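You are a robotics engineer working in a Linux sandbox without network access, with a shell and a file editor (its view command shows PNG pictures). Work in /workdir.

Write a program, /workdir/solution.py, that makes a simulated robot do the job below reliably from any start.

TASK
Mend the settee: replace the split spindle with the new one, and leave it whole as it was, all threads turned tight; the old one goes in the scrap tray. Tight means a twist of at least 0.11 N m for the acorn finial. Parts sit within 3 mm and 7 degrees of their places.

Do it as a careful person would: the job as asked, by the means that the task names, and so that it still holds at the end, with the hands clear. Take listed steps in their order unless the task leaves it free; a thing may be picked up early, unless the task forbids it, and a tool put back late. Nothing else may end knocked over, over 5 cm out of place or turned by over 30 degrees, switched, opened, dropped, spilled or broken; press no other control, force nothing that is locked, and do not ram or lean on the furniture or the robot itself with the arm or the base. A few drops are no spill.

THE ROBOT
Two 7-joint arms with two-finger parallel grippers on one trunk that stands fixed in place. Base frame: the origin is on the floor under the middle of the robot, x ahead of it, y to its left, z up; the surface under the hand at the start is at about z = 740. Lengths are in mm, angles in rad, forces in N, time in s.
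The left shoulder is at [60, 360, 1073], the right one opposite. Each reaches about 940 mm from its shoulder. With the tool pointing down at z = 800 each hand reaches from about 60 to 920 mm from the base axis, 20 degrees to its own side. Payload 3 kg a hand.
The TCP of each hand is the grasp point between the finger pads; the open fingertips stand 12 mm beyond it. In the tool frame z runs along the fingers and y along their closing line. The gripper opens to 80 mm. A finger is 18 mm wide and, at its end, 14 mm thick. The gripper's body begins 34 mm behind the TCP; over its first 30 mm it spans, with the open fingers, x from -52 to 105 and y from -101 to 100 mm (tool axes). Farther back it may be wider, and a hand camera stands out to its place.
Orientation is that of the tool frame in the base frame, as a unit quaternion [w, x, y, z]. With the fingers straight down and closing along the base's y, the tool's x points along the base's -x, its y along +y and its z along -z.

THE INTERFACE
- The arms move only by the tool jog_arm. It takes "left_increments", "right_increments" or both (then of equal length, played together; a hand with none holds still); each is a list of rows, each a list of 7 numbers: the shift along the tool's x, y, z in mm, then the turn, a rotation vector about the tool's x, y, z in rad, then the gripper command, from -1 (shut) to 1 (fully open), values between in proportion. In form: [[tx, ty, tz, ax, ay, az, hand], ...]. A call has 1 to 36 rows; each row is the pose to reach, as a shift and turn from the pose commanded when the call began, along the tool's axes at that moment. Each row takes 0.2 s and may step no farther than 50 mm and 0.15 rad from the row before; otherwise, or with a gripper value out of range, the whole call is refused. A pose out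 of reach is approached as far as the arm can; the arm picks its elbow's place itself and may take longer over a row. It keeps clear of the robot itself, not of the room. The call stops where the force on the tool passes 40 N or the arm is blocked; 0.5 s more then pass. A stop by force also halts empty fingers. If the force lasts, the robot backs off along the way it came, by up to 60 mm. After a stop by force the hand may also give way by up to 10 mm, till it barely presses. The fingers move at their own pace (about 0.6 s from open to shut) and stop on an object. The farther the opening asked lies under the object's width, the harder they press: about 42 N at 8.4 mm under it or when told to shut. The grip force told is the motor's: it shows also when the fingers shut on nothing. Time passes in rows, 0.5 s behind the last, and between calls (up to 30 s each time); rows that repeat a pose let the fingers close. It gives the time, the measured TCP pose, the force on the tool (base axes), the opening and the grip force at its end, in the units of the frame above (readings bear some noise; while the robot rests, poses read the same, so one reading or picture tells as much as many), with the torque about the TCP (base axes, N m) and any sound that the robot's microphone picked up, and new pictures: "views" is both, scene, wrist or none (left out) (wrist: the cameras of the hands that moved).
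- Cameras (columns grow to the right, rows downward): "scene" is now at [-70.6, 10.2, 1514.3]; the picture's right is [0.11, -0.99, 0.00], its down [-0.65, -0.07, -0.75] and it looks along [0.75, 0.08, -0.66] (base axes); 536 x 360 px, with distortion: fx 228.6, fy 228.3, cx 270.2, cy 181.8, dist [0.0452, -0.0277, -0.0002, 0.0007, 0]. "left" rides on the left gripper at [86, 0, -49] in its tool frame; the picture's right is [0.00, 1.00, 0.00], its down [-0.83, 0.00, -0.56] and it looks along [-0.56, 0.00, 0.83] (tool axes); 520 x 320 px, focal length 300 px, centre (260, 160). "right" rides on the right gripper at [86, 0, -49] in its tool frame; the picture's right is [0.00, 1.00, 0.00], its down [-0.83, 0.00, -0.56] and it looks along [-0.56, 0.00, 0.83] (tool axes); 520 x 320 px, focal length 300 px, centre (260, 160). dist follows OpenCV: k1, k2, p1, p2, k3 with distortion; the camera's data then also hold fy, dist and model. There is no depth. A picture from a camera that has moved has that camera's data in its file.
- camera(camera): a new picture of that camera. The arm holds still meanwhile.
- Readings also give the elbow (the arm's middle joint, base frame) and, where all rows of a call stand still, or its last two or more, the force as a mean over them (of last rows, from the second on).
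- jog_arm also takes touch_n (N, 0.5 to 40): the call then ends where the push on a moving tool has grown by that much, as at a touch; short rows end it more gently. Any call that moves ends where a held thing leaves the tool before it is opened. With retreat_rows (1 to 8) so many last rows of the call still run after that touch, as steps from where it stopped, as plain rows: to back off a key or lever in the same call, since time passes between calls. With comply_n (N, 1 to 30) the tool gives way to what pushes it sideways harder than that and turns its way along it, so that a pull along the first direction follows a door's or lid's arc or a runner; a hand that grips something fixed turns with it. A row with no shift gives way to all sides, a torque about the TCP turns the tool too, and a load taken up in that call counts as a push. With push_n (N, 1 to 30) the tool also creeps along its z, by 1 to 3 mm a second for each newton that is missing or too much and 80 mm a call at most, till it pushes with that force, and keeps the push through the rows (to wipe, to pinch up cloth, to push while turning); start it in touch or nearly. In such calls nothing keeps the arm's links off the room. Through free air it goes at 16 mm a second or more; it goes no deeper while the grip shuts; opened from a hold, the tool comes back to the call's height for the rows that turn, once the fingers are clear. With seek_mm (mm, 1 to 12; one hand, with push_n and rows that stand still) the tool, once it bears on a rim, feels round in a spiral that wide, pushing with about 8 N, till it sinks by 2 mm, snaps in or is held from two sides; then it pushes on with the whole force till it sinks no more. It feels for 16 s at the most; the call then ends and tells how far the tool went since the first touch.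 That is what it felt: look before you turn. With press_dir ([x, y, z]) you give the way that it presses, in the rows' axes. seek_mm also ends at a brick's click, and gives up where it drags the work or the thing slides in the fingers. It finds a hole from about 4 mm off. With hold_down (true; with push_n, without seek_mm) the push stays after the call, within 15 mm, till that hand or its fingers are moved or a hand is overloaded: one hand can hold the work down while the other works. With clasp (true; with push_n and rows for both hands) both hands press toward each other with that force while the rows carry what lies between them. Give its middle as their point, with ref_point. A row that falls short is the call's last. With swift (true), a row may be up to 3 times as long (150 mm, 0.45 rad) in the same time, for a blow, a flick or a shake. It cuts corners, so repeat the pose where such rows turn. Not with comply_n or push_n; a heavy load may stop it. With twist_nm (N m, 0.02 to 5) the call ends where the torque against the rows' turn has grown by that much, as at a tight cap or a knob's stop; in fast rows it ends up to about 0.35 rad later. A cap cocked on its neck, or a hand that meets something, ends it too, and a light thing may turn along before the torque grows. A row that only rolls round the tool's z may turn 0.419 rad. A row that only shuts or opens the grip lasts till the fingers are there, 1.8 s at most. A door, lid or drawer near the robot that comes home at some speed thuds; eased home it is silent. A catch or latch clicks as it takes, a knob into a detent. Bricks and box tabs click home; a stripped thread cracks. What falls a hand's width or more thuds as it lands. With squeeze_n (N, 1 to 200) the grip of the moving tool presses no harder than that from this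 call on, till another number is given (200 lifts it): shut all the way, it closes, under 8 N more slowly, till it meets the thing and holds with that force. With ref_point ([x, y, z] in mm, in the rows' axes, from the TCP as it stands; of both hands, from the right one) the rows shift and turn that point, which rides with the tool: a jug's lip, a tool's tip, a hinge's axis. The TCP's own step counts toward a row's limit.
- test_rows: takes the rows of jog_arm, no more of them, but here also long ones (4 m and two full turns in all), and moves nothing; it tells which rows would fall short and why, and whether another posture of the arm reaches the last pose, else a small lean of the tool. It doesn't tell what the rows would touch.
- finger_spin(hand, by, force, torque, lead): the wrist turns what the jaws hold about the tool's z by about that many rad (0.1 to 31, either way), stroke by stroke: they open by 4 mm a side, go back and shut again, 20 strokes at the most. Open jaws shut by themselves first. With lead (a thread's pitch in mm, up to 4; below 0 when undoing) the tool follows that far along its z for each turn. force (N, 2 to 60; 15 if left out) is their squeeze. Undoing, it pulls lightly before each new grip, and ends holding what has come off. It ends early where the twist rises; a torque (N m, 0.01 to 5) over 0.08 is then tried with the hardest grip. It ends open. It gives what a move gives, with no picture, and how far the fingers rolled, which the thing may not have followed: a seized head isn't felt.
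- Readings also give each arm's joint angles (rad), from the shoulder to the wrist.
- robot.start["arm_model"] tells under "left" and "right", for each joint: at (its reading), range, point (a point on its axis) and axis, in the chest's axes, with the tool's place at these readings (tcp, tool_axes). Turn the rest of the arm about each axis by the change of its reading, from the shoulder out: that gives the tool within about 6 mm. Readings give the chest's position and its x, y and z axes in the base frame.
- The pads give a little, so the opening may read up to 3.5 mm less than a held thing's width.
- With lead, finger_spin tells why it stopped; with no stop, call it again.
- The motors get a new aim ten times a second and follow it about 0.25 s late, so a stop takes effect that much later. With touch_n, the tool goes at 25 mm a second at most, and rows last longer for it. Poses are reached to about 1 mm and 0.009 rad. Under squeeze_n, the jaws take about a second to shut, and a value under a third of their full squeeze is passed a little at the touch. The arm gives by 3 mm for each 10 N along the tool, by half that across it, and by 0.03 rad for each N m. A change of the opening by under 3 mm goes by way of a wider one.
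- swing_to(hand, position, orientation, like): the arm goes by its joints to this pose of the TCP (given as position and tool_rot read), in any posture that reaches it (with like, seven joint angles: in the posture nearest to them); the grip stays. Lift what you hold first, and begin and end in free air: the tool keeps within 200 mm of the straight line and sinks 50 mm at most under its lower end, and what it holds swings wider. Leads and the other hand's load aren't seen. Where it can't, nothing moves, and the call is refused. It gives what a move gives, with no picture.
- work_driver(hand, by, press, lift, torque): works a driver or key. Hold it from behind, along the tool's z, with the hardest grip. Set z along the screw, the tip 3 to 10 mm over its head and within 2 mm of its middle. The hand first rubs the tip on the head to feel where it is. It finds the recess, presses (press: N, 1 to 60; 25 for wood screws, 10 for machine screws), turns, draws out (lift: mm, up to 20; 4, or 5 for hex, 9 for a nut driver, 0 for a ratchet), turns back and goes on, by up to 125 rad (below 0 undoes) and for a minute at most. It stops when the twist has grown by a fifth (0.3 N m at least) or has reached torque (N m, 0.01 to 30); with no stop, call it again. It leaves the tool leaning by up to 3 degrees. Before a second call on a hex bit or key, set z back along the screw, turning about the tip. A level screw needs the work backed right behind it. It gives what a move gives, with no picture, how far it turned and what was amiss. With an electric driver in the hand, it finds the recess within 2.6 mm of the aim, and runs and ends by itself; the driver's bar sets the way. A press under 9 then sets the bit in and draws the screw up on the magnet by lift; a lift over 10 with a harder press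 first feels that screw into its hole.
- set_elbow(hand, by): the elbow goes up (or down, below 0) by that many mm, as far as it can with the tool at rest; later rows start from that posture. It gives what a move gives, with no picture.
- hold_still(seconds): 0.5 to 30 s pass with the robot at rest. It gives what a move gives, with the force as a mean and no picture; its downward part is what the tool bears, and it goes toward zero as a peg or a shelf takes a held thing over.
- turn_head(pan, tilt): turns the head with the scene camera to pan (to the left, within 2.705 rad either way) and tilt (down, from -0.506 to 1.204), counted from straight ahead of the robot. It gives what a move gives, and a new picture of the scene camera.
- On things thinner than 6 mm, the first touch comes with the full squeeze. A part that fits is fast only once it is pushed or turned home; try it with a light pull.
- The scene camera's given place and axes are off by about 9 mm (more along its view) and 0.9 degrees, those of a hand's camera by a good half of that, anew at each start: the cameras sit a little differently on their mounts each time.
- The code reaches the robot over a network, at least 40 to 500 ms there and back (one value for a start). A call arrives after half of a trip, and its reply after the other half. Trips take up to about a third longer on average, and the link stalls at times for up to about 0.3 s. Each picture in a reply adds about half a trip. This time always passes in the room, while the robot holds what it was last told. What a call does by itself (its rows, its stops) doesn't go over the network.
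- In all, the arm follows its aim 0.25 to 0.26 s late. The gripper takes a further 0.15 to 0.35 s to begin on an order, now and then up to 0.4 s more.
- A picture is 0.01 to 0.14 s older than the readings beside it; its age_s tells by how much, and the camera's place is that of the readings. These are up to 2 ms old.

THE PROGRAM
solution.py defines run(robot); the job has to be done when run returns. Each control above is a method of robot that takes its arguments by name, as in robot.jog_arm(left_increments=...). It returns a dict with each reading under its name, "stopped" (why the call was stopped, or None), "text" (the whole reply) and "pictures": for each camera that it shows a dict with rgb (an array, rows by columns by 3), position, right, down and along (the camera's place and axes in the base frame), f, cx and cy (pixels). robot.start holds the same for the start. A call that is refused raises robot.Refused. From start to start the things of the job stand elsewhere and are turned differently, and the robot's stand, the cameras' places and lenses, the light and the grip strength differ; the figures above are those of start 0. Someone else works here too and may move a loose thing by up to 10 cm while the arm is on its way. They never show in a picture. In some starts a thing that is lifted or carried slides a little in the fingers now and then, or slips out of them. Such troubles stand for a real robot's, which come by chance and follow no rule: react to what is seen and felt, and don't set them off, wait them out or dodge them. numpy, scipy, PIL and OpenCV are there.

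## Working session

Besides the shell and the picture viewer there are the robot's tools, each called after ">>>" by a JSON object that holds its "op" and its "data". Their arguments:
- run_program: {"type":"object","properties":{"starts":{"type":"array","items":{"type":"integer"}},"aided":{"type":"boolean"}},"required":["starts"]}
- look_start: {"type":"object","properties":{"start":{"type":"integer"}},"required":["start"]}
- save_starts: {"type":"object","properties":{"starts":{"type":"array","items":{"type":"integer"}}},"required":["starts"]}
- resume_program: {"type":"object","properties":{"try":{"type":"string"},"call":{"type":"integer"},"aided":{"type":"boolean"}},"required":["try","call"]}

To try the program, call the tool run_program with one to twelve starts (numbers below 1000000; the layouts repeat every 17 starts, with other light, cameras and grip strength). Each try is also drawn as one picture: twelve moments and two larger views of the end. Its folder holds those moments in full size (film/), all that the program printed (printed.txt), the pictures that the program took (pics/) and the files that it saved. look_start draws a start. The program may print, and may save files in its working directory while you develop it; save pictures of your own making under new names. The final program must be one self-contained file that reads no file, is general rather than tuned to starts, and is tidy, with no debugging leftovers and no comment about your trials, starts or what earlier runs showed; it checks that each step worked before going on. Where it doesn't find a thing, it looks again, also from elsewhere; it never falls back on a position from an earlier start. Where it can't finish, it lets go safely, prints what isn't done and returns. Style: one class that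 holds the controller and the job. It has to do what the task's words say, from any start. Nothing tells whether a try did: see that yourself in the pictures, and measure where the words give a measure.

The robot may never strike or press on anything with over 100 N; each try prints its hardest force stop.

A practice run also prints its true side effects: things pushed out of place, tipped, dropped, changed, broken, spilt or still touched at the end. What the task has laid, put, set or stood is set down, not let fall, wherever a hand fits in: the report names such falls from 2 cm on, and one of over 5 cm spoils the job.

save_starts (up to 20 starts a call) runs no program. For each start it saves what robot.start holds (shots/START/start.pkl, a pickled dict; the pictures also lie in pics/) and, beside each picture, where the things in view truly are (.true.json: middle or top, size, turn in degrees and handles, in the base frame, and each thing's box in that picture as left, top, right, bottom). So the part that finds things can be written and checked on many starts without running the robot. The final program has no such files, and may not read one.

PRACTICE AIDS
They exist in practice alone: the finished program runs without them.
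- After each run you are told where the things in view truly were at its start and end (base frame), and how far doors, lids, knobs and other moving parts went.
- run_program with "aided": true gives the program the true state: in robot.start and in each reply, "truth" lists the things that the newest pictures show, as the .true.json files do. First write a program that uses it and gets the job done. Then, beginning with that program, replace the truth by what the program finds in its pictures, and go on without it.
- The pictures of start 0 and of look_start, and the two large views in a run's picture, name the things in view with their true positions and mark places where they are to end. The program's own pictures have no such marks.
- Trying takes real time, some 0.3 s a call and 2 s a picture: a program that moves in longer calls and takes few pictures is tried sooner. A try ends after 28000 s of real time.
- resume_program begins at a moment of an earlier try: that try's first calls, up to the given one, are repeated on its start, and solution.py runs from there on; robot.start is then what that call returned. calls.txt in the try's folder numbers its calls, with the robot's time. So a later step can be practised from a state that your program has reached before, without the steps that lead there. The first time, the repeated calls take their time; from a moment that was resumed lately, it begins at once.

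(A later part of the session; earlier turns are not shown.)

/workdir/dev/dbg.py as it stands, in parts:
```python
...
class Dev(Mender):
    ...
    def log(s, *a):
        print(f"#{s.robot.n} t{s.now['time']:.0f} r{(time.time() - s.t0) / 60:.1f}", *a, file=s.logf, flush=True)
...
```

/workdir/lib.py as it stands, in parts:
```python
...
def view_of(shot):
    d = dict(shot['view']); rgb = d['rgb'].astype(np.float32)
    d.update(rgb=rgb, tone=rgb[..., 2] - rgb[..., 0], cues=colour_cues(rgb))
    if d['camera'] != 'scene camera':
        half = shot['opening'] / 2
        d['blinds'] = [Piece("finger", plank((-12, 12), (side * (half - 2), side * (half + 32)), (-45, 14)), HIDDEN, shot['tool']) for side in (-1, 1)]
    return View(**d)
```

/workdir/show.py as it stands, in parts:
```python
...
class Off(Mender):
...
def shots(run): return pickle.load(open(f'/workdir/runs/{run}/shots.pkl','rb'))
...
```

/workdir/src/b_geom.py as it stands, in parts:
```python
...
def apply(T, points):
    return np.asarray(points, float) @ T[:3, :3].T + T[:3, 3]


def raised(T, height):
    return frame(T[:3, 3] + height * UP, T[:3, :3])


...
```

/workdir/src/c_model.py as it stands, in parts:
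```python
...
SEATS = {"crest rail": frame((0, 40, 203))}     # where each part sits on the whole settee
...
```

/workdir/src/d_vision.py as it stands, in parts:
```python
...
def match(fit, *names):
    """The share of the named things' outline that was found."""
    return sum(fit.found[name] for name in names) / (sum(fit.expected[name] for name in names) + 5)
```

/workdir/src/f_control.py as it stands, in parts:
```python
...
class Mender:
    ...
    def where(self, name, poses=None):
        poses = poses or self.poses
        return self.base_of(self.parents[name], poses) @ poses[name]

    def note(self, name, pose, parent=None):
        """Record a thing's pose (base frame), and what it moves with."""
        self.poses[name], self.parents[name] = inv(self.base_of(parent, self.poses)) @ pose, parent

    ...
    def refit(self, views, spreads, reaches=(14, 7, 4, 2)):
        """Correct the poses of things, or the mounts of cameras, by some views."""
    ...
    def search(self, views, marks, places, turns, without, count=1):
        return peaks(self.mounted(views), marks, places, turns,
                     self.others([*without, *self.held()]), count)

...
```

```bash
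cd /workdir && grep -n "13\b\|touch_n" old/src_026/h_handle.py | head -20; ls old dev; cat src/e_arm.py; cat plan.py
```

```text
55:        if not self.glide(pose, touch_n=5):
117:        if not self.carry(raised(pose, 9), touch_n=3):
119:        if self.carry(raised(pose, -6), step=2, touch_n=2.5):
155:            self.carry(raised(aim, -6), step=2, touch_n=13)
202:            self.glide(backed(self.aims[self.hand], HOVER + 30), touch_n=15)
273:        if not self.carry(*[pose @ grasp for pose in path()], step=7, touch_n=9):
dev:
base.py
dbg.py
e1.py
e10.py
e11.py
e12.py
e13.py
e2.py
e3.py
e4.py
e5.py
e6.py
e7.py
e8.py
e9.py
head.py
kin.py
r_drop.py
r_exp.py
r_peek.py
r_steps.py
r_survey.py
survey.py
x1.py
x2.py
x3.py

old:
solution_030.py
src1
src_026
src_029
src_030
# ---------------------------------------------------------------------------- the arms

HANDS = ("left", "right")
CAMERA_AT, CAMERA_DIP = np.array([86.0, 0.0, -49.0]), 0.9725    # the dip with the fingers down
PALM = np.vstack([lattice([-14, 14], np.linspace(-89, 89, 11), [-48, -70, -91], [14]),
                  lattice([-39], [-6, 6], [-52, -72], [13]),
                  lattice([0], [-62, 62], [-128], [34]),
                  [(90, 0, -58, 24), (55, 0, -65, 20), (0, 0, -135, 50), (0, 0, -210, 55)]])
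FINGER = np.array([(-3, 7, 5, 7), (3, 7, 5, 7), (0, 9, -6, 10), (0, 12, -17, 12), (0, 14, -28, 13)])
HAND_BULK = (plank((-12, 12), (-55, 55), (-34, 12)), plank((-52, 112), (-30, 30), (-110, -34)),
             plank((-30, 30), (-103, 103), (-165, -34)), lathe((-330, 65), (-100, 65)))
TRUNK = plank((-300, 95), (-320, 320), (0, 1120))
HAND_SWEEP = lathe((-300, 120), (12, 120))      # the room that a hand needs to roll in


def other_hand(hand):
    return HANDS[hand == "left"]


def hand_balls(opening):
    """Balls (x, y, z, radius) that cover a hand, in its tool frame."""
    finger = FINGER + (0, opening / 2, 0, 0)
    return np.vstack([PALM, finger, finger * (1, -1, 1, 1)])


def balls_of(pieces):
    """Balls that cover turned pieces."""
    return np.array([(*apply(piece.pose, (0, 0, z)), r) for piece in pieces
                     for r, _, z in piece.shape.rings[:, 0]]).reshape(-1, 4)


def gaps(centres, radii, pieces):
    """How far each ball stays from the nearest piece."""
    nearest = np.full(centres.shape[:-1], np.inf)
    for piece in pieces:
        low, high, rounding = piece.shape.low, piece.shape.high, piece.shape.rounding
        out = np.abs(apply(inv(piece.pose), centres) - (low + high) / 2) - (high - low) / 2
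        aside = norm(np.maximum(out[..., :2] + rounding, 0), axis=-1) - rounding
        nearest = np.minimum(nearest, np.hypot(np.maximum(aside, 0), np.maximum(out[..., 2], 0)))
    return nearest - radii


def hand_gaps(poses, opening, pieces):
    """How far a hand stays from some pieces, in each of some tool poses."""
    balls = hand_balls(opening)
    return np.array([gaps(apply(pose, balls[:, :3]), balls[:, 3], pieces).min() for pose in poses])


def hand_pieces(pose):
    return [Piece("hand", shape, HIDDEN, pose) for shape in HAND_BULK]


def viewpoint(target, distance, heading, dip):
    """The tool pose whose camera looks at a point along a heading, so far below the horizon."""
    along = turn(z=heading) @ (np.cos(dip), 0, -np.sin(dip))
    return tool_at(target - distance * along, heading, CAMERA_DIP - dip) @ frame(-CAMERA_AT)


def rolls(angle, lead, grip):
    """Rows that roll the tool about its z and go along it by the lead with each turn."""
    return [[0, 0, lead * a / (2 * np.pi), 0, 0, a, grip]
            for a in np.linspace(0, angle, int(abs(angle) / 0.415) + 2)[1:]]


def forward(model, q):
    """Joint points, joint axes and tool poses for a batch of joint angles (chest frame)."""
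    R, t = np.tile(np.eye(3), (len(q), 1, 1)), np.zeros((len(q), 3))
    points, axes = [], []
    for j, (point, axis) in enumerate(zip(np.array(model["point"]), unit(model["axis"]))):
        points.append(R @ point + t)
        axes.append(R @ axis)
        R = R @ Rotation.from_rotvec(np.outer(q[:, j] - model["at"][j], axis)).as_matrix()
        t = points[-1] - R @ point
    tools = np.tile(np.eye(4), (len(q), 1, 1))
    tools[:, :3, :3], tools[:, :3, 3] = R @ np.array(model["tool_axes"]).T, R @ model["tcp"] + t
    return np.stack(points, 1), np.stack(axes, 1), tools


def inverse(model, poses):
    """Elbow-up joint angles for a batch of tool poses (chest frame), and their ease.

    The ease is the angle left to the nearest limit or singular posture; -1 out of reach.
    """
    low, high = np.array(model["range"]).T
    bearing = heading_of((poses[:, :3, 3] - model["point"][0]).T)
    heading = heading_of(poses[:, :2, 1].T) - np.pi / 2
    sense, middle = np.sign(model["axis"][0][2]), (low[6] + high[6]) / 2
    q = np.tile([0.0, 0.2, 0.0, 1.7, 0.0, 1.2, 0.0], (len(poses), 1))
    q[:, 0], q[:, 6] = bearing * sense, middle + wrap((bearing - heading) * sense - middle)
    for step in range(36):
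        points, axes, tools = forward(model, q)
        twist = Rotation.from_matrix(poses[:, :3, :3] @ tools[:, :3, :3].transpose(0, 2, 1))
        error = np.hstack([(poses - tools)[:, :3, 3] / 400, twist.as_rotvec()])
        J = np.concatenate([np.cross(axes, tools[:, None, :3, 3] - points) / 400, axes], 2)
        solver = J @ inv(J.transpose(0, 2, 1) @ J + 1e-3 * np.eye(6))
        pull = -q * [0.0, 0.0, 0.5, 0.0, 0.08, 0.0, 0.0] * (step < 28)
        move = pull + np.einsum("nji,ni->nj", solver, error - np.einsum("nji,nj->ni", J, pull))
        q = np.clip(q + np.clip(move, -0.3, 0.3), low + 0.05, high - 0.05)
    low[3], high[3], low[5] = 0.5, 2.88, 0.12
    ease = np.minimum(q - low, high - q).min(1)
    return q, np.where(norm(error, axis=1) < 3e-3, ease, -1)


"""kinematic stand-in for the robot, to check planning on all layouts"""
from lib import *
import inspect as insp, traceback
class Dummy:
    class Refused(Exception): pass
    def __init__(s, start): s.start = start
class AllFound(dict):
    def __missing__(s, k): return 100
class Plan(Mender):
    def __init__(s, n, verbose=0):
        st = pickle.load(open(f'shots/{n}/start.pkl', 'rb')); s.verbose = verbose; s.n = n
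        super().__init__(Dummy(st)); s.now = dict(st); s.calls = 0; s.pics = 0; s.worst = []
    def put(s, hand, T):
        q, e = s.solve(hand, [T])
        if e[0] < 0.03: s.worst.append(('ease', round(float(e[0]), 2), [f.function for f in insp.stack()[2:7]]))
        x, y, z, w = Rotation.from_matrix(T[:3, :3]).as_quat()
        s.now[f'{hand}_position'] = T[:3, 3].copy(); s.now[f'{hand}_tool_rot'] = [w, x, y, z]; s.now[f'{hand}_joint angles'] = q[0]
    def call(s, control, **a):
        s.calls += 1; h = s.hand; s.now['text'] = ''; stack = [f.function for f in insp.stack()[1:8]]
        stopped = None
        if control == 'swing_to':
            w, x, y, z = a['orientation']; s.put(h, frame(a['position'], Rotation.from_quat([x, y, z, w]).as_matrix()))
        elif control == 'jog_arm':
            rows = np.array(a[f'{h}_increments']); assert len(rows) <= 36
            d = np.diff(np.vstack([np.zeros(7), rows]), axis=0); assert norm(d[:, :3], axis=1).max() <= 50
            if 'roll' in stack or 'regrip' in stack:
                q6 = s.now[f'{h}_joint angles'][6]; w0 = s.wrist(); s.put(h, s.aims[h] @ nudge(rows[-1][:6]))
            else: s.put(h, s.aims[h] @ nudge(rows[-1][:6]))
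            op = (rows[-1][6] + 1) * 40
            if op < 1:
                tcp = s.tool(h)[:3, 3]
                near = min([n for n in s.parents if n not in ('settee', 'scrap tray')], key=lambda n: gaps(tcp[None], 0, s.pieces([n]))[0])
                if gaps(tcp[None], 0, s.pieces([near]))[0] < 4:
                    op = 27 if 'finial' in near else 25.4 if 'arm rest' in near else 21 if 'rail' in near else 17.8
            s.now[f'{h}_opening'] = op
            s.now[f'{h}_ft_torque'] = [0, 0, 0.14]; s.now[f"{h}_wrist_force"] = [0, 0, 10]
            if 'twist_nm' in a: stopped = 'twist'
            if 'touch_n' in a and s.expect_touch(stack, a, rows): stopped = 'touch'
        s.now['stopped'] = stopped
        return stopped
    def expect_touch(s, stack, a, rows):
        return ('set_down' in stack and a['touch_n'] == 2.5) or ('put_finial_on' in stack and a['touch_n'] in (4, 2))
    def picture(s, camera=None):
        s.pics += 1
        return View('left camera', None, None, None, np.eye(4), None, None, None, [])
    def refit(s, views, spreads, reaches=None): return Fit(0, AllFound(), AllFound())
    def leave_finial(s, name):
        super().leave_finial(name); st = [f.function for f in insp.stack()]
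        z = 2.0 if 'ease_far_finial' in st else 0.0
        s.poses[name] = raised(SEATS[name], z); return z
    def setup(s):
        T = truth(s.n); s.T = T; return T
    def survey(s):
        T = truth(s.n); c = T['settee seat']; s.parents = {}
        pose = frame((*c['centre'][:2], 740), turn(z=np.radians(c['yaw'])))
        s.note('settee', pose)
        for name, seat in SEATS.items(): s.note(name, pose @ seat, 'settee')
        split = 'right' if apply(inv(pose), T['split spindle']['centre'])[0] > 0 else 'left'; sound = 'left' if split == 'right' else 'right'
        s.use('right'); s.go(HOMES['right']); s.use('left'); s.go(HOMES['left'])
        s.sign, s.socket = SIDES[split], SEATS[f"{split} spindle"]
        s.arm_rest, s.bobbin = f"{split} arm rest", f"{split} bobbin"
        s.finial, s.far_finial = f"{split} finial", f"{sound} finial"
        s.note("split spindle", s.where(f"{split} spindle"), "settee"); del s.parents[f"{split} spindle"]
        s.first_place = s.where("settee")
        t = T['doll scrap tray']; s.note('scrap tray', frame((*t['top'][:2], 740), turn(z=np.radians(t['yaw']))))
        s.note('new spindle', frame(T['spindle']['centre']))
        x, y = [(884,275),(820,425),(828,375),(836,325),(820,275),(825,220),(876,175),(804,225),(796,225),(852,200),(828,225),(820,175),(868,275),(812,125),(924,150),(828,425),(860,150)][s.n]
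        s.sheet = [Piece("sheet", SHEET, HIDDEN, frame((x - 10, y, 740)) @ SHEET_LEAN)]
    def hold_settee(s, f):
        super().hold_settee(f); T = inv(s.where('settee')) @ s.tool(s.holder); top = tool_at(apply(s.where("settee"), SEATS[f][:3, 3]), 0)
        s.worst.append((f[0], int(np.degrees(heading_of(T[:3, 2]))), round(float(np.arccos(-T[2, 2])), 2), int(hand_gaps([s.tool(s.holder)], 0, [Piece("hand", HAND_SWEEP, HIDDEN, top)])[0])))
    def follow_tray(s, views): return True
    def examine(s, name, guess):
        s.nearer_hand(guess[:3, 3]); s.look_around(guess[:3, 3], 230, (-0.55, 0.75), (0, 1.35), (0.55, 0.75))
        if 'finial' in name: s.note(name, raised(guess, 740 - s.foot_of(name)[2]))
        return True
    def follow_settee(s, views, spreads=None): return True
    def mounted(s, views, poses=None): return views
    def review(s):
        r = super().review()
        st = [f.function for f in insp.stack()]
        if 'swing_arm_rest_home' in st: s.poses[s.arm_rest] = SEATS[s.arm_rest].copy()
        return r
    def choose(s, options, opening, costs=0.0, hands=None, **limits):
        k = super().choose(options, opening, costs, hands, **limits)
        st = [f.function for f in insp.stack()[1:4]]
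        if s.verbose and 'look' not in st: print('   ', st[:2], s.hand, k, s.rate(s.hand, [options[k]], opening, 0.0, **limits).round(2), s.solve(s.hand, options[k])[1].min().round(2))
        return k
import lib
def fake_sweep(views, marks, places, turns, known=()):
    x, y = places[:, 0], places[:, 1]
    if marks is CLUTTER_MARKS: return 0 * x, None
    return ((x > 360) & (y > -340) & (y < 380) & (x < 800)).astype(float), None
lib.sweep = fake_sweep
def one(n, verbose=0):
    m = Plan(n, verbose); t = time.time(); hands = []
    for text, step in m.steps():
        try: step(); hands.append(m.hand[0])
        except Exception as e:
            print(n, 'FAIL', text, repr(e), [f.name for f in traceback.extract_tb(e.__traceback__)][1:]); return m
    print(n, 'ok', m.calls, m.pics, ''.join(hands), f'{time.time() - t:.0f}s', m.worst[:3]); return m
if __name__ == '__main__':
    v = 'v' in sys.argv
    for n in [int(a) for a in sys.argv[1:] if a != 'v'] or range(17): one(n, v)
```

```bash
cd /workdir && cat lib.py; cat > t21.py <<'EOF'
import re, glob, numpy as np
for f in sorted(glob.glob('runs/030_start*/log.txt')):
    v = {}
    for l in open(f):
        m = re.search(r'jog_arm (left|right) \[(.*?)\] F \[(.*?)\] T .* op (\S+)', l)
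        if m and 17 < float(m[4]) < 19 and 'force on' not in l:
            z = float(m[2].replace(',', ' ').split()[2]); F = [float(a) for a in m[3].replace(',', ' ').split()]
            if z > 874: v.setdefault(m[1], []).append(F[2])
    print(f, {h: (len(x), round(np.mean(x), 2), round(np.std(x), 2)) for h, x in v.items()})
EOF
python3 t21.py
```

```text
import pickle,sys,time,glob,json,os
exec(''.join(open(f).read() for f in sorted(glob.glob('/workdir/src/*.py'))))
np.set_printoptions(precision=2,suppress=True,linewidth=170)
def truth(s):
    T={}
    for f in glob.glob(f'/workdir/shots/{s}/pics/*.true.json'):
        for t in json.load(open(f))['things']:
            if t['name']=='spindle' and t['centre'][2]>800: continue
            T[t['name']]=t
    return T
def view_of(shot):
    d = dict(shot['view']); rgb = d['rgb'].astype(np.float32)
    d.update(rgb=rgb, tone=rgb[..., 2] - rgb[..., 0], cues=colour_cues(rgb))
    if d['camera'] != 'scene camera':
        half = shot['opening'] / 2
        d['blinds'] = [Piece("finger", plank((-12, 12), (side * (half - 2), side * (half + 32)), (-45, 14)), HIDDEN, shot['tool']) for side in (-1, 1)]
    return View(**d)
runs/030_start51/log.txt {'right': (1, np.float64(-0.2), np.float64(0.0)), 'left': (2, np.float64(-0.35), np.float64(0.15))}
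runs/030_start52/log.txt {'left': (1, np.float64(0.0), np.float64(0.0)), 'right': (2, np.float64(0.0), np.float64(0.3))}
runs/030_start53/log.txt {}
runs/030_start54/log.txt {'right': (1, np.float64(-1.1), np.float64(0.0)), 'left': (1, np.float64(-0.5), np.float64(0.0))}
runs/030_start55/log.txt {'right': (1, np.float64(0.5), np.float64(0.0)), 'left': (21, np.float64(-0.27), np.float64(0.55))}
runs/030_start56/log.txt {'right': (1, np.float64(-0.4), np.float64(0.0)), 'left': (4, np.float64(0.02), np.float64(0.11))}
runs/030_start57/log.txt {'right': (1, np.float64(-0.9), np.float64(0.0)), 'left': (4, np.float64(-0.15), np.float64(0.47))}
runs/030_start58/log.txt {'right': (1, np.float64(0.2), np.float64(0.0)), 'left': (6, np.float64(-0.12), np.float64(0.57))}
runs/030_start59/log.txt {'right': (1, np.float64(-0.8), np.float64(0.0)), 'left': (4, np.float64(-0.15), np.float64(0.67))}
runs/030_start60/log.txt {'right': (1, np.float64(-0.8), np.float64(0.0)), 'left': (4, np.float64(0.15), np.float64(0.44))}
runs/030_start61/log.txt {'right': (2, np.float64(0.45), np.float64(0.45))}
runs/030_start62/log.txt {'right': (1, np.float64(-0.8), np.float64(0.0)), 'left': (6, np.float64(-0.35), np.float64(0.26))}
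```

```bash
cd /workdir && cat > t22.py <<'EOF'
"""slide search on saved in-hand pictures"""
from show import *
import glob
def slide(m, name, view, spread, reaches, step):
    place = m.where(name); res = []
    for drop in range(0, 19, step):
        m.note(name, raised(place, -drop), m.hand)
        f = m.refit([view], {name: spread}, reaches)
        res.append((match(f, name), drop, m.poses[name][:3, 3].copy(), f.expected[name]))
    return res
kind = sys.argv[1]
for run in sys.argv[2:]:
    for sh in shots(run):
        held = [n for n, p in sh['parents'].items() if p == sh['hand']]
        if not held or kind not in held[0] or sh['view']['camera'] != sh['hand'] + ' camera': continue
        name = held[0]; m = Off(sh)
        seat = SEATS.get(name) if name in SEATS else None
        loc = apply(inv(m.where('settee')), m.where(name)[:3, 3])
        if abs(abs(loc[0]) - 105) > 12 or abs(abs(loc[1]) - 40) > 12: continue
        out = []
        for up in (0, 3, 7, 12):
            m = Off(sh); m.poses = {k: v.copy() for k, v in m.poses.items()}; m.opening = lambda h: sh['opening']
            v = view_of(sh)
            m.note(name, raised(m.where(name), up), m.hand)
            res = slide(m, name, v, (0.7, 0.3, 0.7, 0, 0, 0), (4, 2), 2)
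            best = max(res, key=lambda r: r[0])
            out.append(f"{best[1] - up:3d} m{best[0]:.2f} {best[2][[0, 2]]}")
            if up == 0: curve = ' '.join(f'{r[0]:.1f}' for r in res)
        print(run[4:], sh['n'], sh['poses'][name][[0, 2], 3], '|', ' | '.join(out), '||', curve)
EOF
python3 t22.py "new spindle" 030_start55 030_start51 030_start52 030_start54 030_start56 030_start57 030_start58 030_start59 030_start60 030_start61 030_start62
```

```text
start55 191 [2.41 6.29] |   6 m0.59 [ 4.25 12.18] |   7 m0.61 [ 3.93 12.68] |   7 m0.61 [ 3.93 12.68] |   6 m0.59 [ 4.25 12.18] || 0.0 0.0 0.0 0.6 0.1 0.1 0.1 0.0 0.0 0.1
start55 196 [4.56 7.71] |   4 m0.47 [ 6.12 11.82] |   5 m0.38 [ 5.85 12.32] |   5 m0.38 [ 5.85 12.32] |   4 m0.47 [ 6.12 11.82] || 0.1 0.1 0.5 0.4 0.1 0.0 0.0 0.0 0.0 0.0
start55 243 [ 7.27 10.45] |   4 m0.19 [ 7.98 13.57] |   3 m0.27 [ 8.15 13.31] |   3 m0.27 [ 8.15 13.31] |   4 m0.19 [ 7.98 13.57] || 0.1 0.1 0.2 0.1 0.1 0.1 0.1 0.1 0.0 0.0
start55 246 [ 9.31 11.55] |   0 m0.15 [ 9.37 11.6 ] |   1 m0.17 [ 9.04 12.33] |   1 m0.17 [ 9.04 12.33] |   0 m0.15 [ 9.37 11.6 ] || 0.1 0.0 0.0 0.0 0.0 0.0 0.0 0.0 0.0 0.0
start51 202 [2.23 5.39] |   2 m0.90 [2.56 6.68] |   1 m0.88 [2.75 6.45] |   1 m0.88 [2.75 6.45] |   2 m0.90 [2.56 6.68] || 0.8 0.9 0.1 0.1 0.2 0.1 0.1 0.2 0.2 0.0
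start51 205 [3.04 6.19] |   0 m0.78 [2.73 6.22] |  -1 m0.65 [3.03 5.84] |  -1 m0.65 [3.03 5.84] |   0 m0.78 [2.73 6.22] || 0.8 0.0 0.1 0.1 0.0 0.0 0.0 0.0 0.1 0.1
start52 205 [2.83 4.39] |   0 m0.89 [2.61 4.19] |   1 m0.88 [2.23 4.62] |   1 m0.88 [2.23 4.62] |   0 m0.89 [2.61 4.19] || 0.9 0.2 0.2 0.1 0.0 0.2 0.1 0.0 0.0 0.0
start52 210 [3.12 3.98] |   0 m0.88 [3.   3.93] |   1 m0.88 [2.64 4.34] |   1 m0.88 [2.64 4.34] |   0 m0.88 [3.   3.93] || 0.9 0.4 0.1 0.1 0.1 0.1 0.0 0.0 0.0 0.0
start54 187 [0.64 5.3 ] |   0 m0.86 [-0.43  4.56] |  -1 m0.85 [-0.12  4.23] |  -1 m0.85 [-0.12  4.23] |   0 m0.86 [-0.43  4.56] || 0.9 0.1 0.2 0.1 0.1 0.0 0.0 0.0 0.0 0.0
start54 190 [-0.81  4.96] |   0 m0.86 [-0.77  5.44] |   1 m0.86 [-1.05  5.77] |   1 m0.86 [-1.05  5.77] |   0 m0.86 [-0.77  5.44] || 0.9 0.8 0.2 0.1 0.0 0.0 0.0 0.0 0.0 0.0
start56 200 [3.31 5.75] |   0 m0.84 [3.51 6.22] |   1 m0.78 [3.35 6.44] |   1 m0.78 [3.35 6.44] |   0 m0.84 [3.51 6.22] || 0.8 0.5 0.2 0.1 0.0 0.1 0.1 0.0 0.1 0.1
start56 205 [3.54 6.25] |   0 m0.91 [3.01 6.04] |  -1 m0.92 [3.15 5.87] |  -1 m0.92 [3.15 5.87] |   0 m0.91 [3.01 6.04] || 0.9 0.3 0.1 0.1 0.1 0.0 0.0 0.0 0.0 0.0
start57 197 [2.24 5.97] |   0 m0.79 [2.63 6.41] |   1 m0.81 [2.36 6.71] |   1 m0.81 [2.36 6.71] |   0 m0.79 [2.63 6.41] || 0.8 0.6 0.1 0.2 0.0 0.1 0.1 0.0 0.0 0.0
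start57 202 [2.92 6.26] |   0 m0.85 [2.38 5.89] |  -1 m0.86 [2.66 5.54] |  -1 m0.86 [2.66 5.54] |   0 m0.85 [2.38 5.89] || 0.9 0.2 0.1 0.0 0.0 0.0 0.0 0.0 0.0 0.0
start58 200 [2.89 6.84] |   0 m0.84 [2.88 7.04] |   1 m0.84 [2.57 7.47] |   1 m0.84 [2.57 7.47] |   0 m0.84 [2.88 7.04] || 0.8 0.7 0.1 0.0 0.0 0.0 0.0 0.0 0.0 0.0
start58 203 [2.89 7.31] |   0 m0.84 [3.01 7.42] |  -1 m0.83 [3.34 6.97] |  -1 m0.83 [3.34 6.97] |   0 m0.84 [3.01 7.42] || 0.8 0.7 0.1 0.0 0.0 0.0 0.0 0.1 0.0 0.0
start59 185 [2.15 5.52] |   0 m0.31 [1.68 5.11] |  -1 m0.28 [1.83 4.65] |  -1 m0.28 [1.83 4.65] |   0 m0.31 [1.68 5.11] || 0.3 0.2 0.2 0.1 0.1 0.0 0.0 0.0 0.0 0.0
start59 190 [0.89 5.91] |   0 m0.44 [0.76 5.84] |   1 m0.47 [0.44 6.27] |   1 m0.47 [0.44 6.27] |   0 m0.44 [0.76 5.84] || 0.4 0.0 0.0 0.0 0.0 0.0 0.0 0.1 0.0 0.0
start60 183 [2.11 5.13] |   0 m0.91 [2.21 5.7 ] |   1 m0.91 [1.98 6.02] |   1 m0.91 [1.98 6.02] |   0 m0.91 [2.21 5.7 ] || 0.9 0.8 0.2 0.1 0.1 0.1 0.1 0.1 0.0 0.0
start60 187 [1.99 6.08] |   0 m0.62 [1.8  6.08] |  -1 m0.69 [2.01 5.75] |  -1 m0.69 [2.01 5.75] |   0 m0.62 [1.8  6.08] || 0.6 0.0 0.0 0.0 0.0 0.0 0.0 0.1 0.0 0.0
start61 199 [2.58 4.88] |   0 m0.65 [2.8  5.43] |   1 m0.68 [2.52 5.77] |   1 m0.68 [2.52 5.77] |   0 m0.65 [2.8  5.43] || 0.7 0.6 0.1 0.1 0.1 0.1 0.1 0.1 0.0 0.0
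start61 204 [2.49 5.92] |   0 m0.90 [2.47 6.15] |   1 m0.90 [2.14 6.52] |   1 m0.90 [2.14 6.52] |   0 m0.90 [2.47 6.15] || 0.9 0.7 0.1 0.1 0.0 0.1 0.1 0.0 0.0 0.0
start62 198 [3.11 6.37] |   0 m0.92 [2.51 6.57] |   1 m0.92 [2.26 6.87] |   1 m0.92 [2.26 6.87] |   0 m0.92 [2.51 6.57] || 0.9 0.3 0.2 0.1 0.3 0.2 0.0 0.0 0.0 0.0
start62 203 [2.01 7.23] |   0 m0.85 [1.88 7.2 ] |   1 m0.85 [1.58 7.57] |   1 m0.85 [1.58 7.57] |   0 m0.85 [1.88 7.2 ] || 0.8 0.2 0.1 0.0 0.0 0.0 0.0 0.0 0.0 0.0
```

```bash
cd /workdir && sed -i 's/(0.7, 0.3, 0.7, 0, 0, 0), (4, 2), 2)/(1, 0.5, 1, 0, 0, 0), (5, 2), 2)/' t22.py && python3 t22.py "finial" 030_start51 030_start52 030_start54 030_start56 030_start57 030_start58 030_start59 030_start60 030_start61 030_start62; python3 t22.py "new spindle" 030_start55 030_start59 030_start60
```

```text
start51 345 [-0.31 -0.93] |   0 m0.85 [-0.64 -1.3 ] |  -1 m0.84 [-0.25 -1.67] |  -1 m0.84 [-0.25 -1.67] |   0 m0.85 [-0.64 -1.3 ] || 0.9 0.2 0.0 0.0 0.1 0.0 0.0 0.0 0.1 0.1
start51 349 [-0.8  -1.17] |   0 m0.88 [-0.6  -1.26] |  -1 m0.88 [-0.24 -1.61] |  -1 m0.88 [-0.24 -1.61] |   0 m0.88 [-0.6  -1.26] || 0.9 0.7 0.1 0.1 0.0 0.0 0.0 0.0 0.1 0.1
start52 277 [-1.22 -0.54] |   0 m0.80 [-1.95 -0.81] |   1 m0.83 [-2.5 -0.3] |   1 m0.83 [-2.5 -0.3] |   0 m0.80 [-1.95 -0.81] || 0.8 0.3 0.0 0.1 0.1 0.0 0.0 0.0 0.0 0.0
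start52 281 [-2.21 -0.46] |   0 m0.88 [-2.57 -0.2 ] |   1 m0.88 [-2.89  0.11] |   1 m0.88 [-2.89  0.11] |   0 m0.88 [-2.57 -0.2 ] || 0.9 0.9 0.0 0.1 0.1 0.0 0.0 0.1 0.1 0.1
start54 257 [-0.54 -0.72] |   0 m0.83 [-1.15 -0.74] |  -1 m0.82 [-0.76 -1.13] |  -1 m0.82 [-0.76 -1.13] |  -2 m0.85 [-0.41 -1.48] || 0.8 0.5 0.2 0.2 0.1 0.1 0.1 0.0 0.0 0.0
start54 262 [-1.11 -0.67] |   2 m0.88 [-1.64 -0.15] |   1 m0.89 [-1.35 -0.42] |   1 m0.89 [-1.35 -0.42] |   2 m0.88 [-1.64 -0.15] || 0.9 0.9 0.2 0.1 0.1 0.0 0.0 0.0 0.1 0.1
start56 271 [-0.93 -0.17] |   0 m0.86 [-0.95 -0.57] |  -1 m0.84 [-0.64 -0.86] |  -1 m0.84 [-0.64 -0.86] |   0 m0.86 [-0.95 -0.57] || 0.9 0.8 0.3 0.3 0.1 0.1 0.0 0.0 0.0 0.0
start56 276 [-0.76 -0.68] |   0 m0.88 [-0.96 -0.92] |   1 m0.88 [-1.27 -0.61] |   1 m0.88 [-1.27 -0.61] |   0 m0.88 [-0.96 -0.92] || 0.9 0.8 0.0 0.1 0.1 0.0 0.0 0.0 0.1 0.0
start57 290 [-0.52  0.81] |   0 m0.83 [-0.15  0.34] |  -1 m0.87 [-0.01  0.22] |  -1 m0.87 [-0.01  0.22] |   0 m0.83 [-0.15  0.34] || 0.8 0.7 0.2 0.1 0.1 0.1 0.0 0.0 0.0 0.0
start57 295 [-0.1   0.36] |   0 m0.90 [-0.27  0.27] |  -1 m0.90 [-0.03  0.06] |  -1 m0.90 [-0.03  0.06] |   0 m0.90 [-0.27  0.27] || 0.9 0.9 0.2 0.1 0.1 0.0 0.0 0.0 0.1 0.1
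start58 275 [-1.02 -0.  ] |   0 m0.90 [-1.45 -0.39] |   1 m0.90 [-1.74 -0.09] |   1 m0.90 [-1.74 -0.09] |   0 m0.90 [-1.45 -0.39] || 0.9 0.3 0.2 0.1 0.1 0.0 0.0 0.0 0.0 0.0
start58 278 [-1.26 -0.53] |   0 m0.86 [-0.75 -0.86] |  -1 m0.87 [-0.34 -1.25] |  -1 m0.87 [-0.34 -1.25] |   0 m0.86 [-0.75 -0.86] || 0.9 0.8 0.2 0.2 0.1 0.0 0.0 0.0 0.1 0.1
start59 253 [-0.07  1.24] |   0 m0.88 [0.27 0.38] |   1 m0.90 [-0.09  0.72] |   1 m0.90 [-0.09  0.72] |  -2 m0.90 [ 0.88 -0.21] || 0.9 0.4 0.2 0.1 0.1 0.0 0.0 0.0 0.0 0.1
start59 258 [ 0.85 -0.19] |   0 m0.89 [ 0.71 -0.13] |   1 m0.89 [0.49 0.09] |   1 m0.89 [0.49 0.09] |   0 m0.89 [ 0.71 -0.13] || 0.9 0.9 0.2 0.1 0.0 0.0 0.0 0.1 0.1 0.1
start60 249 [-1.44  0.56] |   0 m0.81 [-2.14  0.14] |  -3 m0.79 [-0.79 -1.09] |  -3 m0.79 [-0.79 -1.09] |   0 m0.81 [-2.14  0.14] || 0.8 0.1 0.0 0.0 0.0 0.0 0.0 0.0 0.0 0.0
start60 253 [-2.15  0.25] |   2 m0.87 [-2.93  1.32] |   1 m0.86 [-2.55  0.96] |   1 m0.86 [-2.55  0.96] |   2 m0.87 [-2.93  1.32] || 0.9 0.9 0.2 0.1 0.0 0.0 0.0 0.1 0.1 0.0
start61 318 [0.25 0.12] |   0 m0.76 [-0.48 -0.11] |   1 m0.81 [-0.98  0.32] |   1 m0.81 [-0.98  0.32] |   0 m0.76 [-0.48 -0.11] || 0.8 0.3 0.1 0.0 0.0 0.0 0.0 0.0 0.0 0.0
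start61 323 [-1.22  0.53] |   0 m0.77 [-1.36  0.28] |   1 m0.88 [-2.    0.84] |   1 m0.88 [-2.    0.84] |   0 m0.77 [-1.36  0.28] || 0.8 0.8 0.1 0.1 0.1 0.0 0.0 0.0 0.1 0.1
start62 274 [ 1.4  -0.64] |   0 m0.87 [ 1.43 -1.09] |  -1 m0.89 [ 1.79 -1.42] |  -1 m0.89 [ 1.79 -1.42] |  -2 m0.87 [ 2.09 -1.69] || 0.9 0.3 0.2 0.1 0.1 0.1 0.1 0.0 0.0 0.0
start62 279 [ 1.37 -1.08] |   0 m0.90 [ 1.67 -1.5 ] |   1 m0.90 [ 1.35 -1.21] |   1 m0.90 [ 1.35 -1.21] |  -2 m0.90 [ 2.14 -1.95] || 0.9 0.8 0.2 0.2 0.2 0.1 0.0 0.1 0.1 0.1
start55 191 [2.41 6.29] |   6 m0.72 [ 4.   12.38] |   7 m0.75 [ 3.7  12.86] |   7 m0.75 [ 3.7  12.86] |   6 m0.72 [ 4.   12.38] || 0.0 0.0 0.5 0.7 0.6 0.1 0.1 0.1 0.1 0.1
start55 196 [4.56 7.71] |   4 m0.60 [ 5.96 11.91] |   3 m0.42 [ 5.93 10.95] |   3 m0.42 [ 5.93 10.95] |   4 m0.60 [ 5.96 11.91] || 0.0 0.3 0.6 0.6 0.1 0.1 0.0 0.0 0.0 0.0
start55 243 [ 7.27 10.45] |   4 m0.26 [ 8.11 13.35] |   3 m0.25 [ 8.1  13.33] |   3 m0.25 [ 8.1  13.33] |   4 m0.26 [ 8.11 13.35] || 0.0 0.1 0.3 0.1 0.1 0.1 0.1 0.1 0.0 0.0
start55 246 [ 9.31 11.55] |   0 m0.21 [ 9.41 11.45] |   1 m0.22 [ 8.86 12.48] |   1 m0.22 [ 8.86 12.48] |   0 m0.21 [ 9.41 11.45] || 0.2 0.0 0.1 0.0 0.1 0.0 0.0 0.0 0.0 0.0
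start59 185 [2.15 5.52] |   0 m0.69 [1.29 5.28] |  -1 m0.48 [1.71 4.85] |  -1 m0.48 [1.71 4.85] |   0 m0.69 [1.29 5.28] || 0.7 0.2 0.1 0.1 0.1 0.0 0.0 0.0 0.0 0.0
start59 190 [0.89 5.91] |   0 m0.85 [0.73 5.91] |  -1 m0.86 [1.03 5.56] |  -1 m0.86 [1.03 5.56] |   0 m0.85 [0.73 5.91] || 0.8 0.5 0.0 0.0 0.0 0.0 0.0 0.1 0.0 0.0
start60 183 [2.11 5.13] |   2 m0.91 [1.66 6.42] |   1 m0.91 [1.81 6.22] |   1 m0.91 [1.81 6.22] |   2 m0.91 [1.66 6.42] || 0.9 0.9 0.3 0.1 0.1 0.1 0.1 0.1 0.1 0.0
start60 187 [1.99 6.08] |   0 m0.86 [1.71 6.22] |  -1 m0.86 [1.94 5.91] |  -1 m0.86 [1.94 5.91] |   0 m0.86 [1.71 6.22] || 0.9 0.3 0.1 0.0 0.0 0.0 0.0 0.1 0.1 0.0
```

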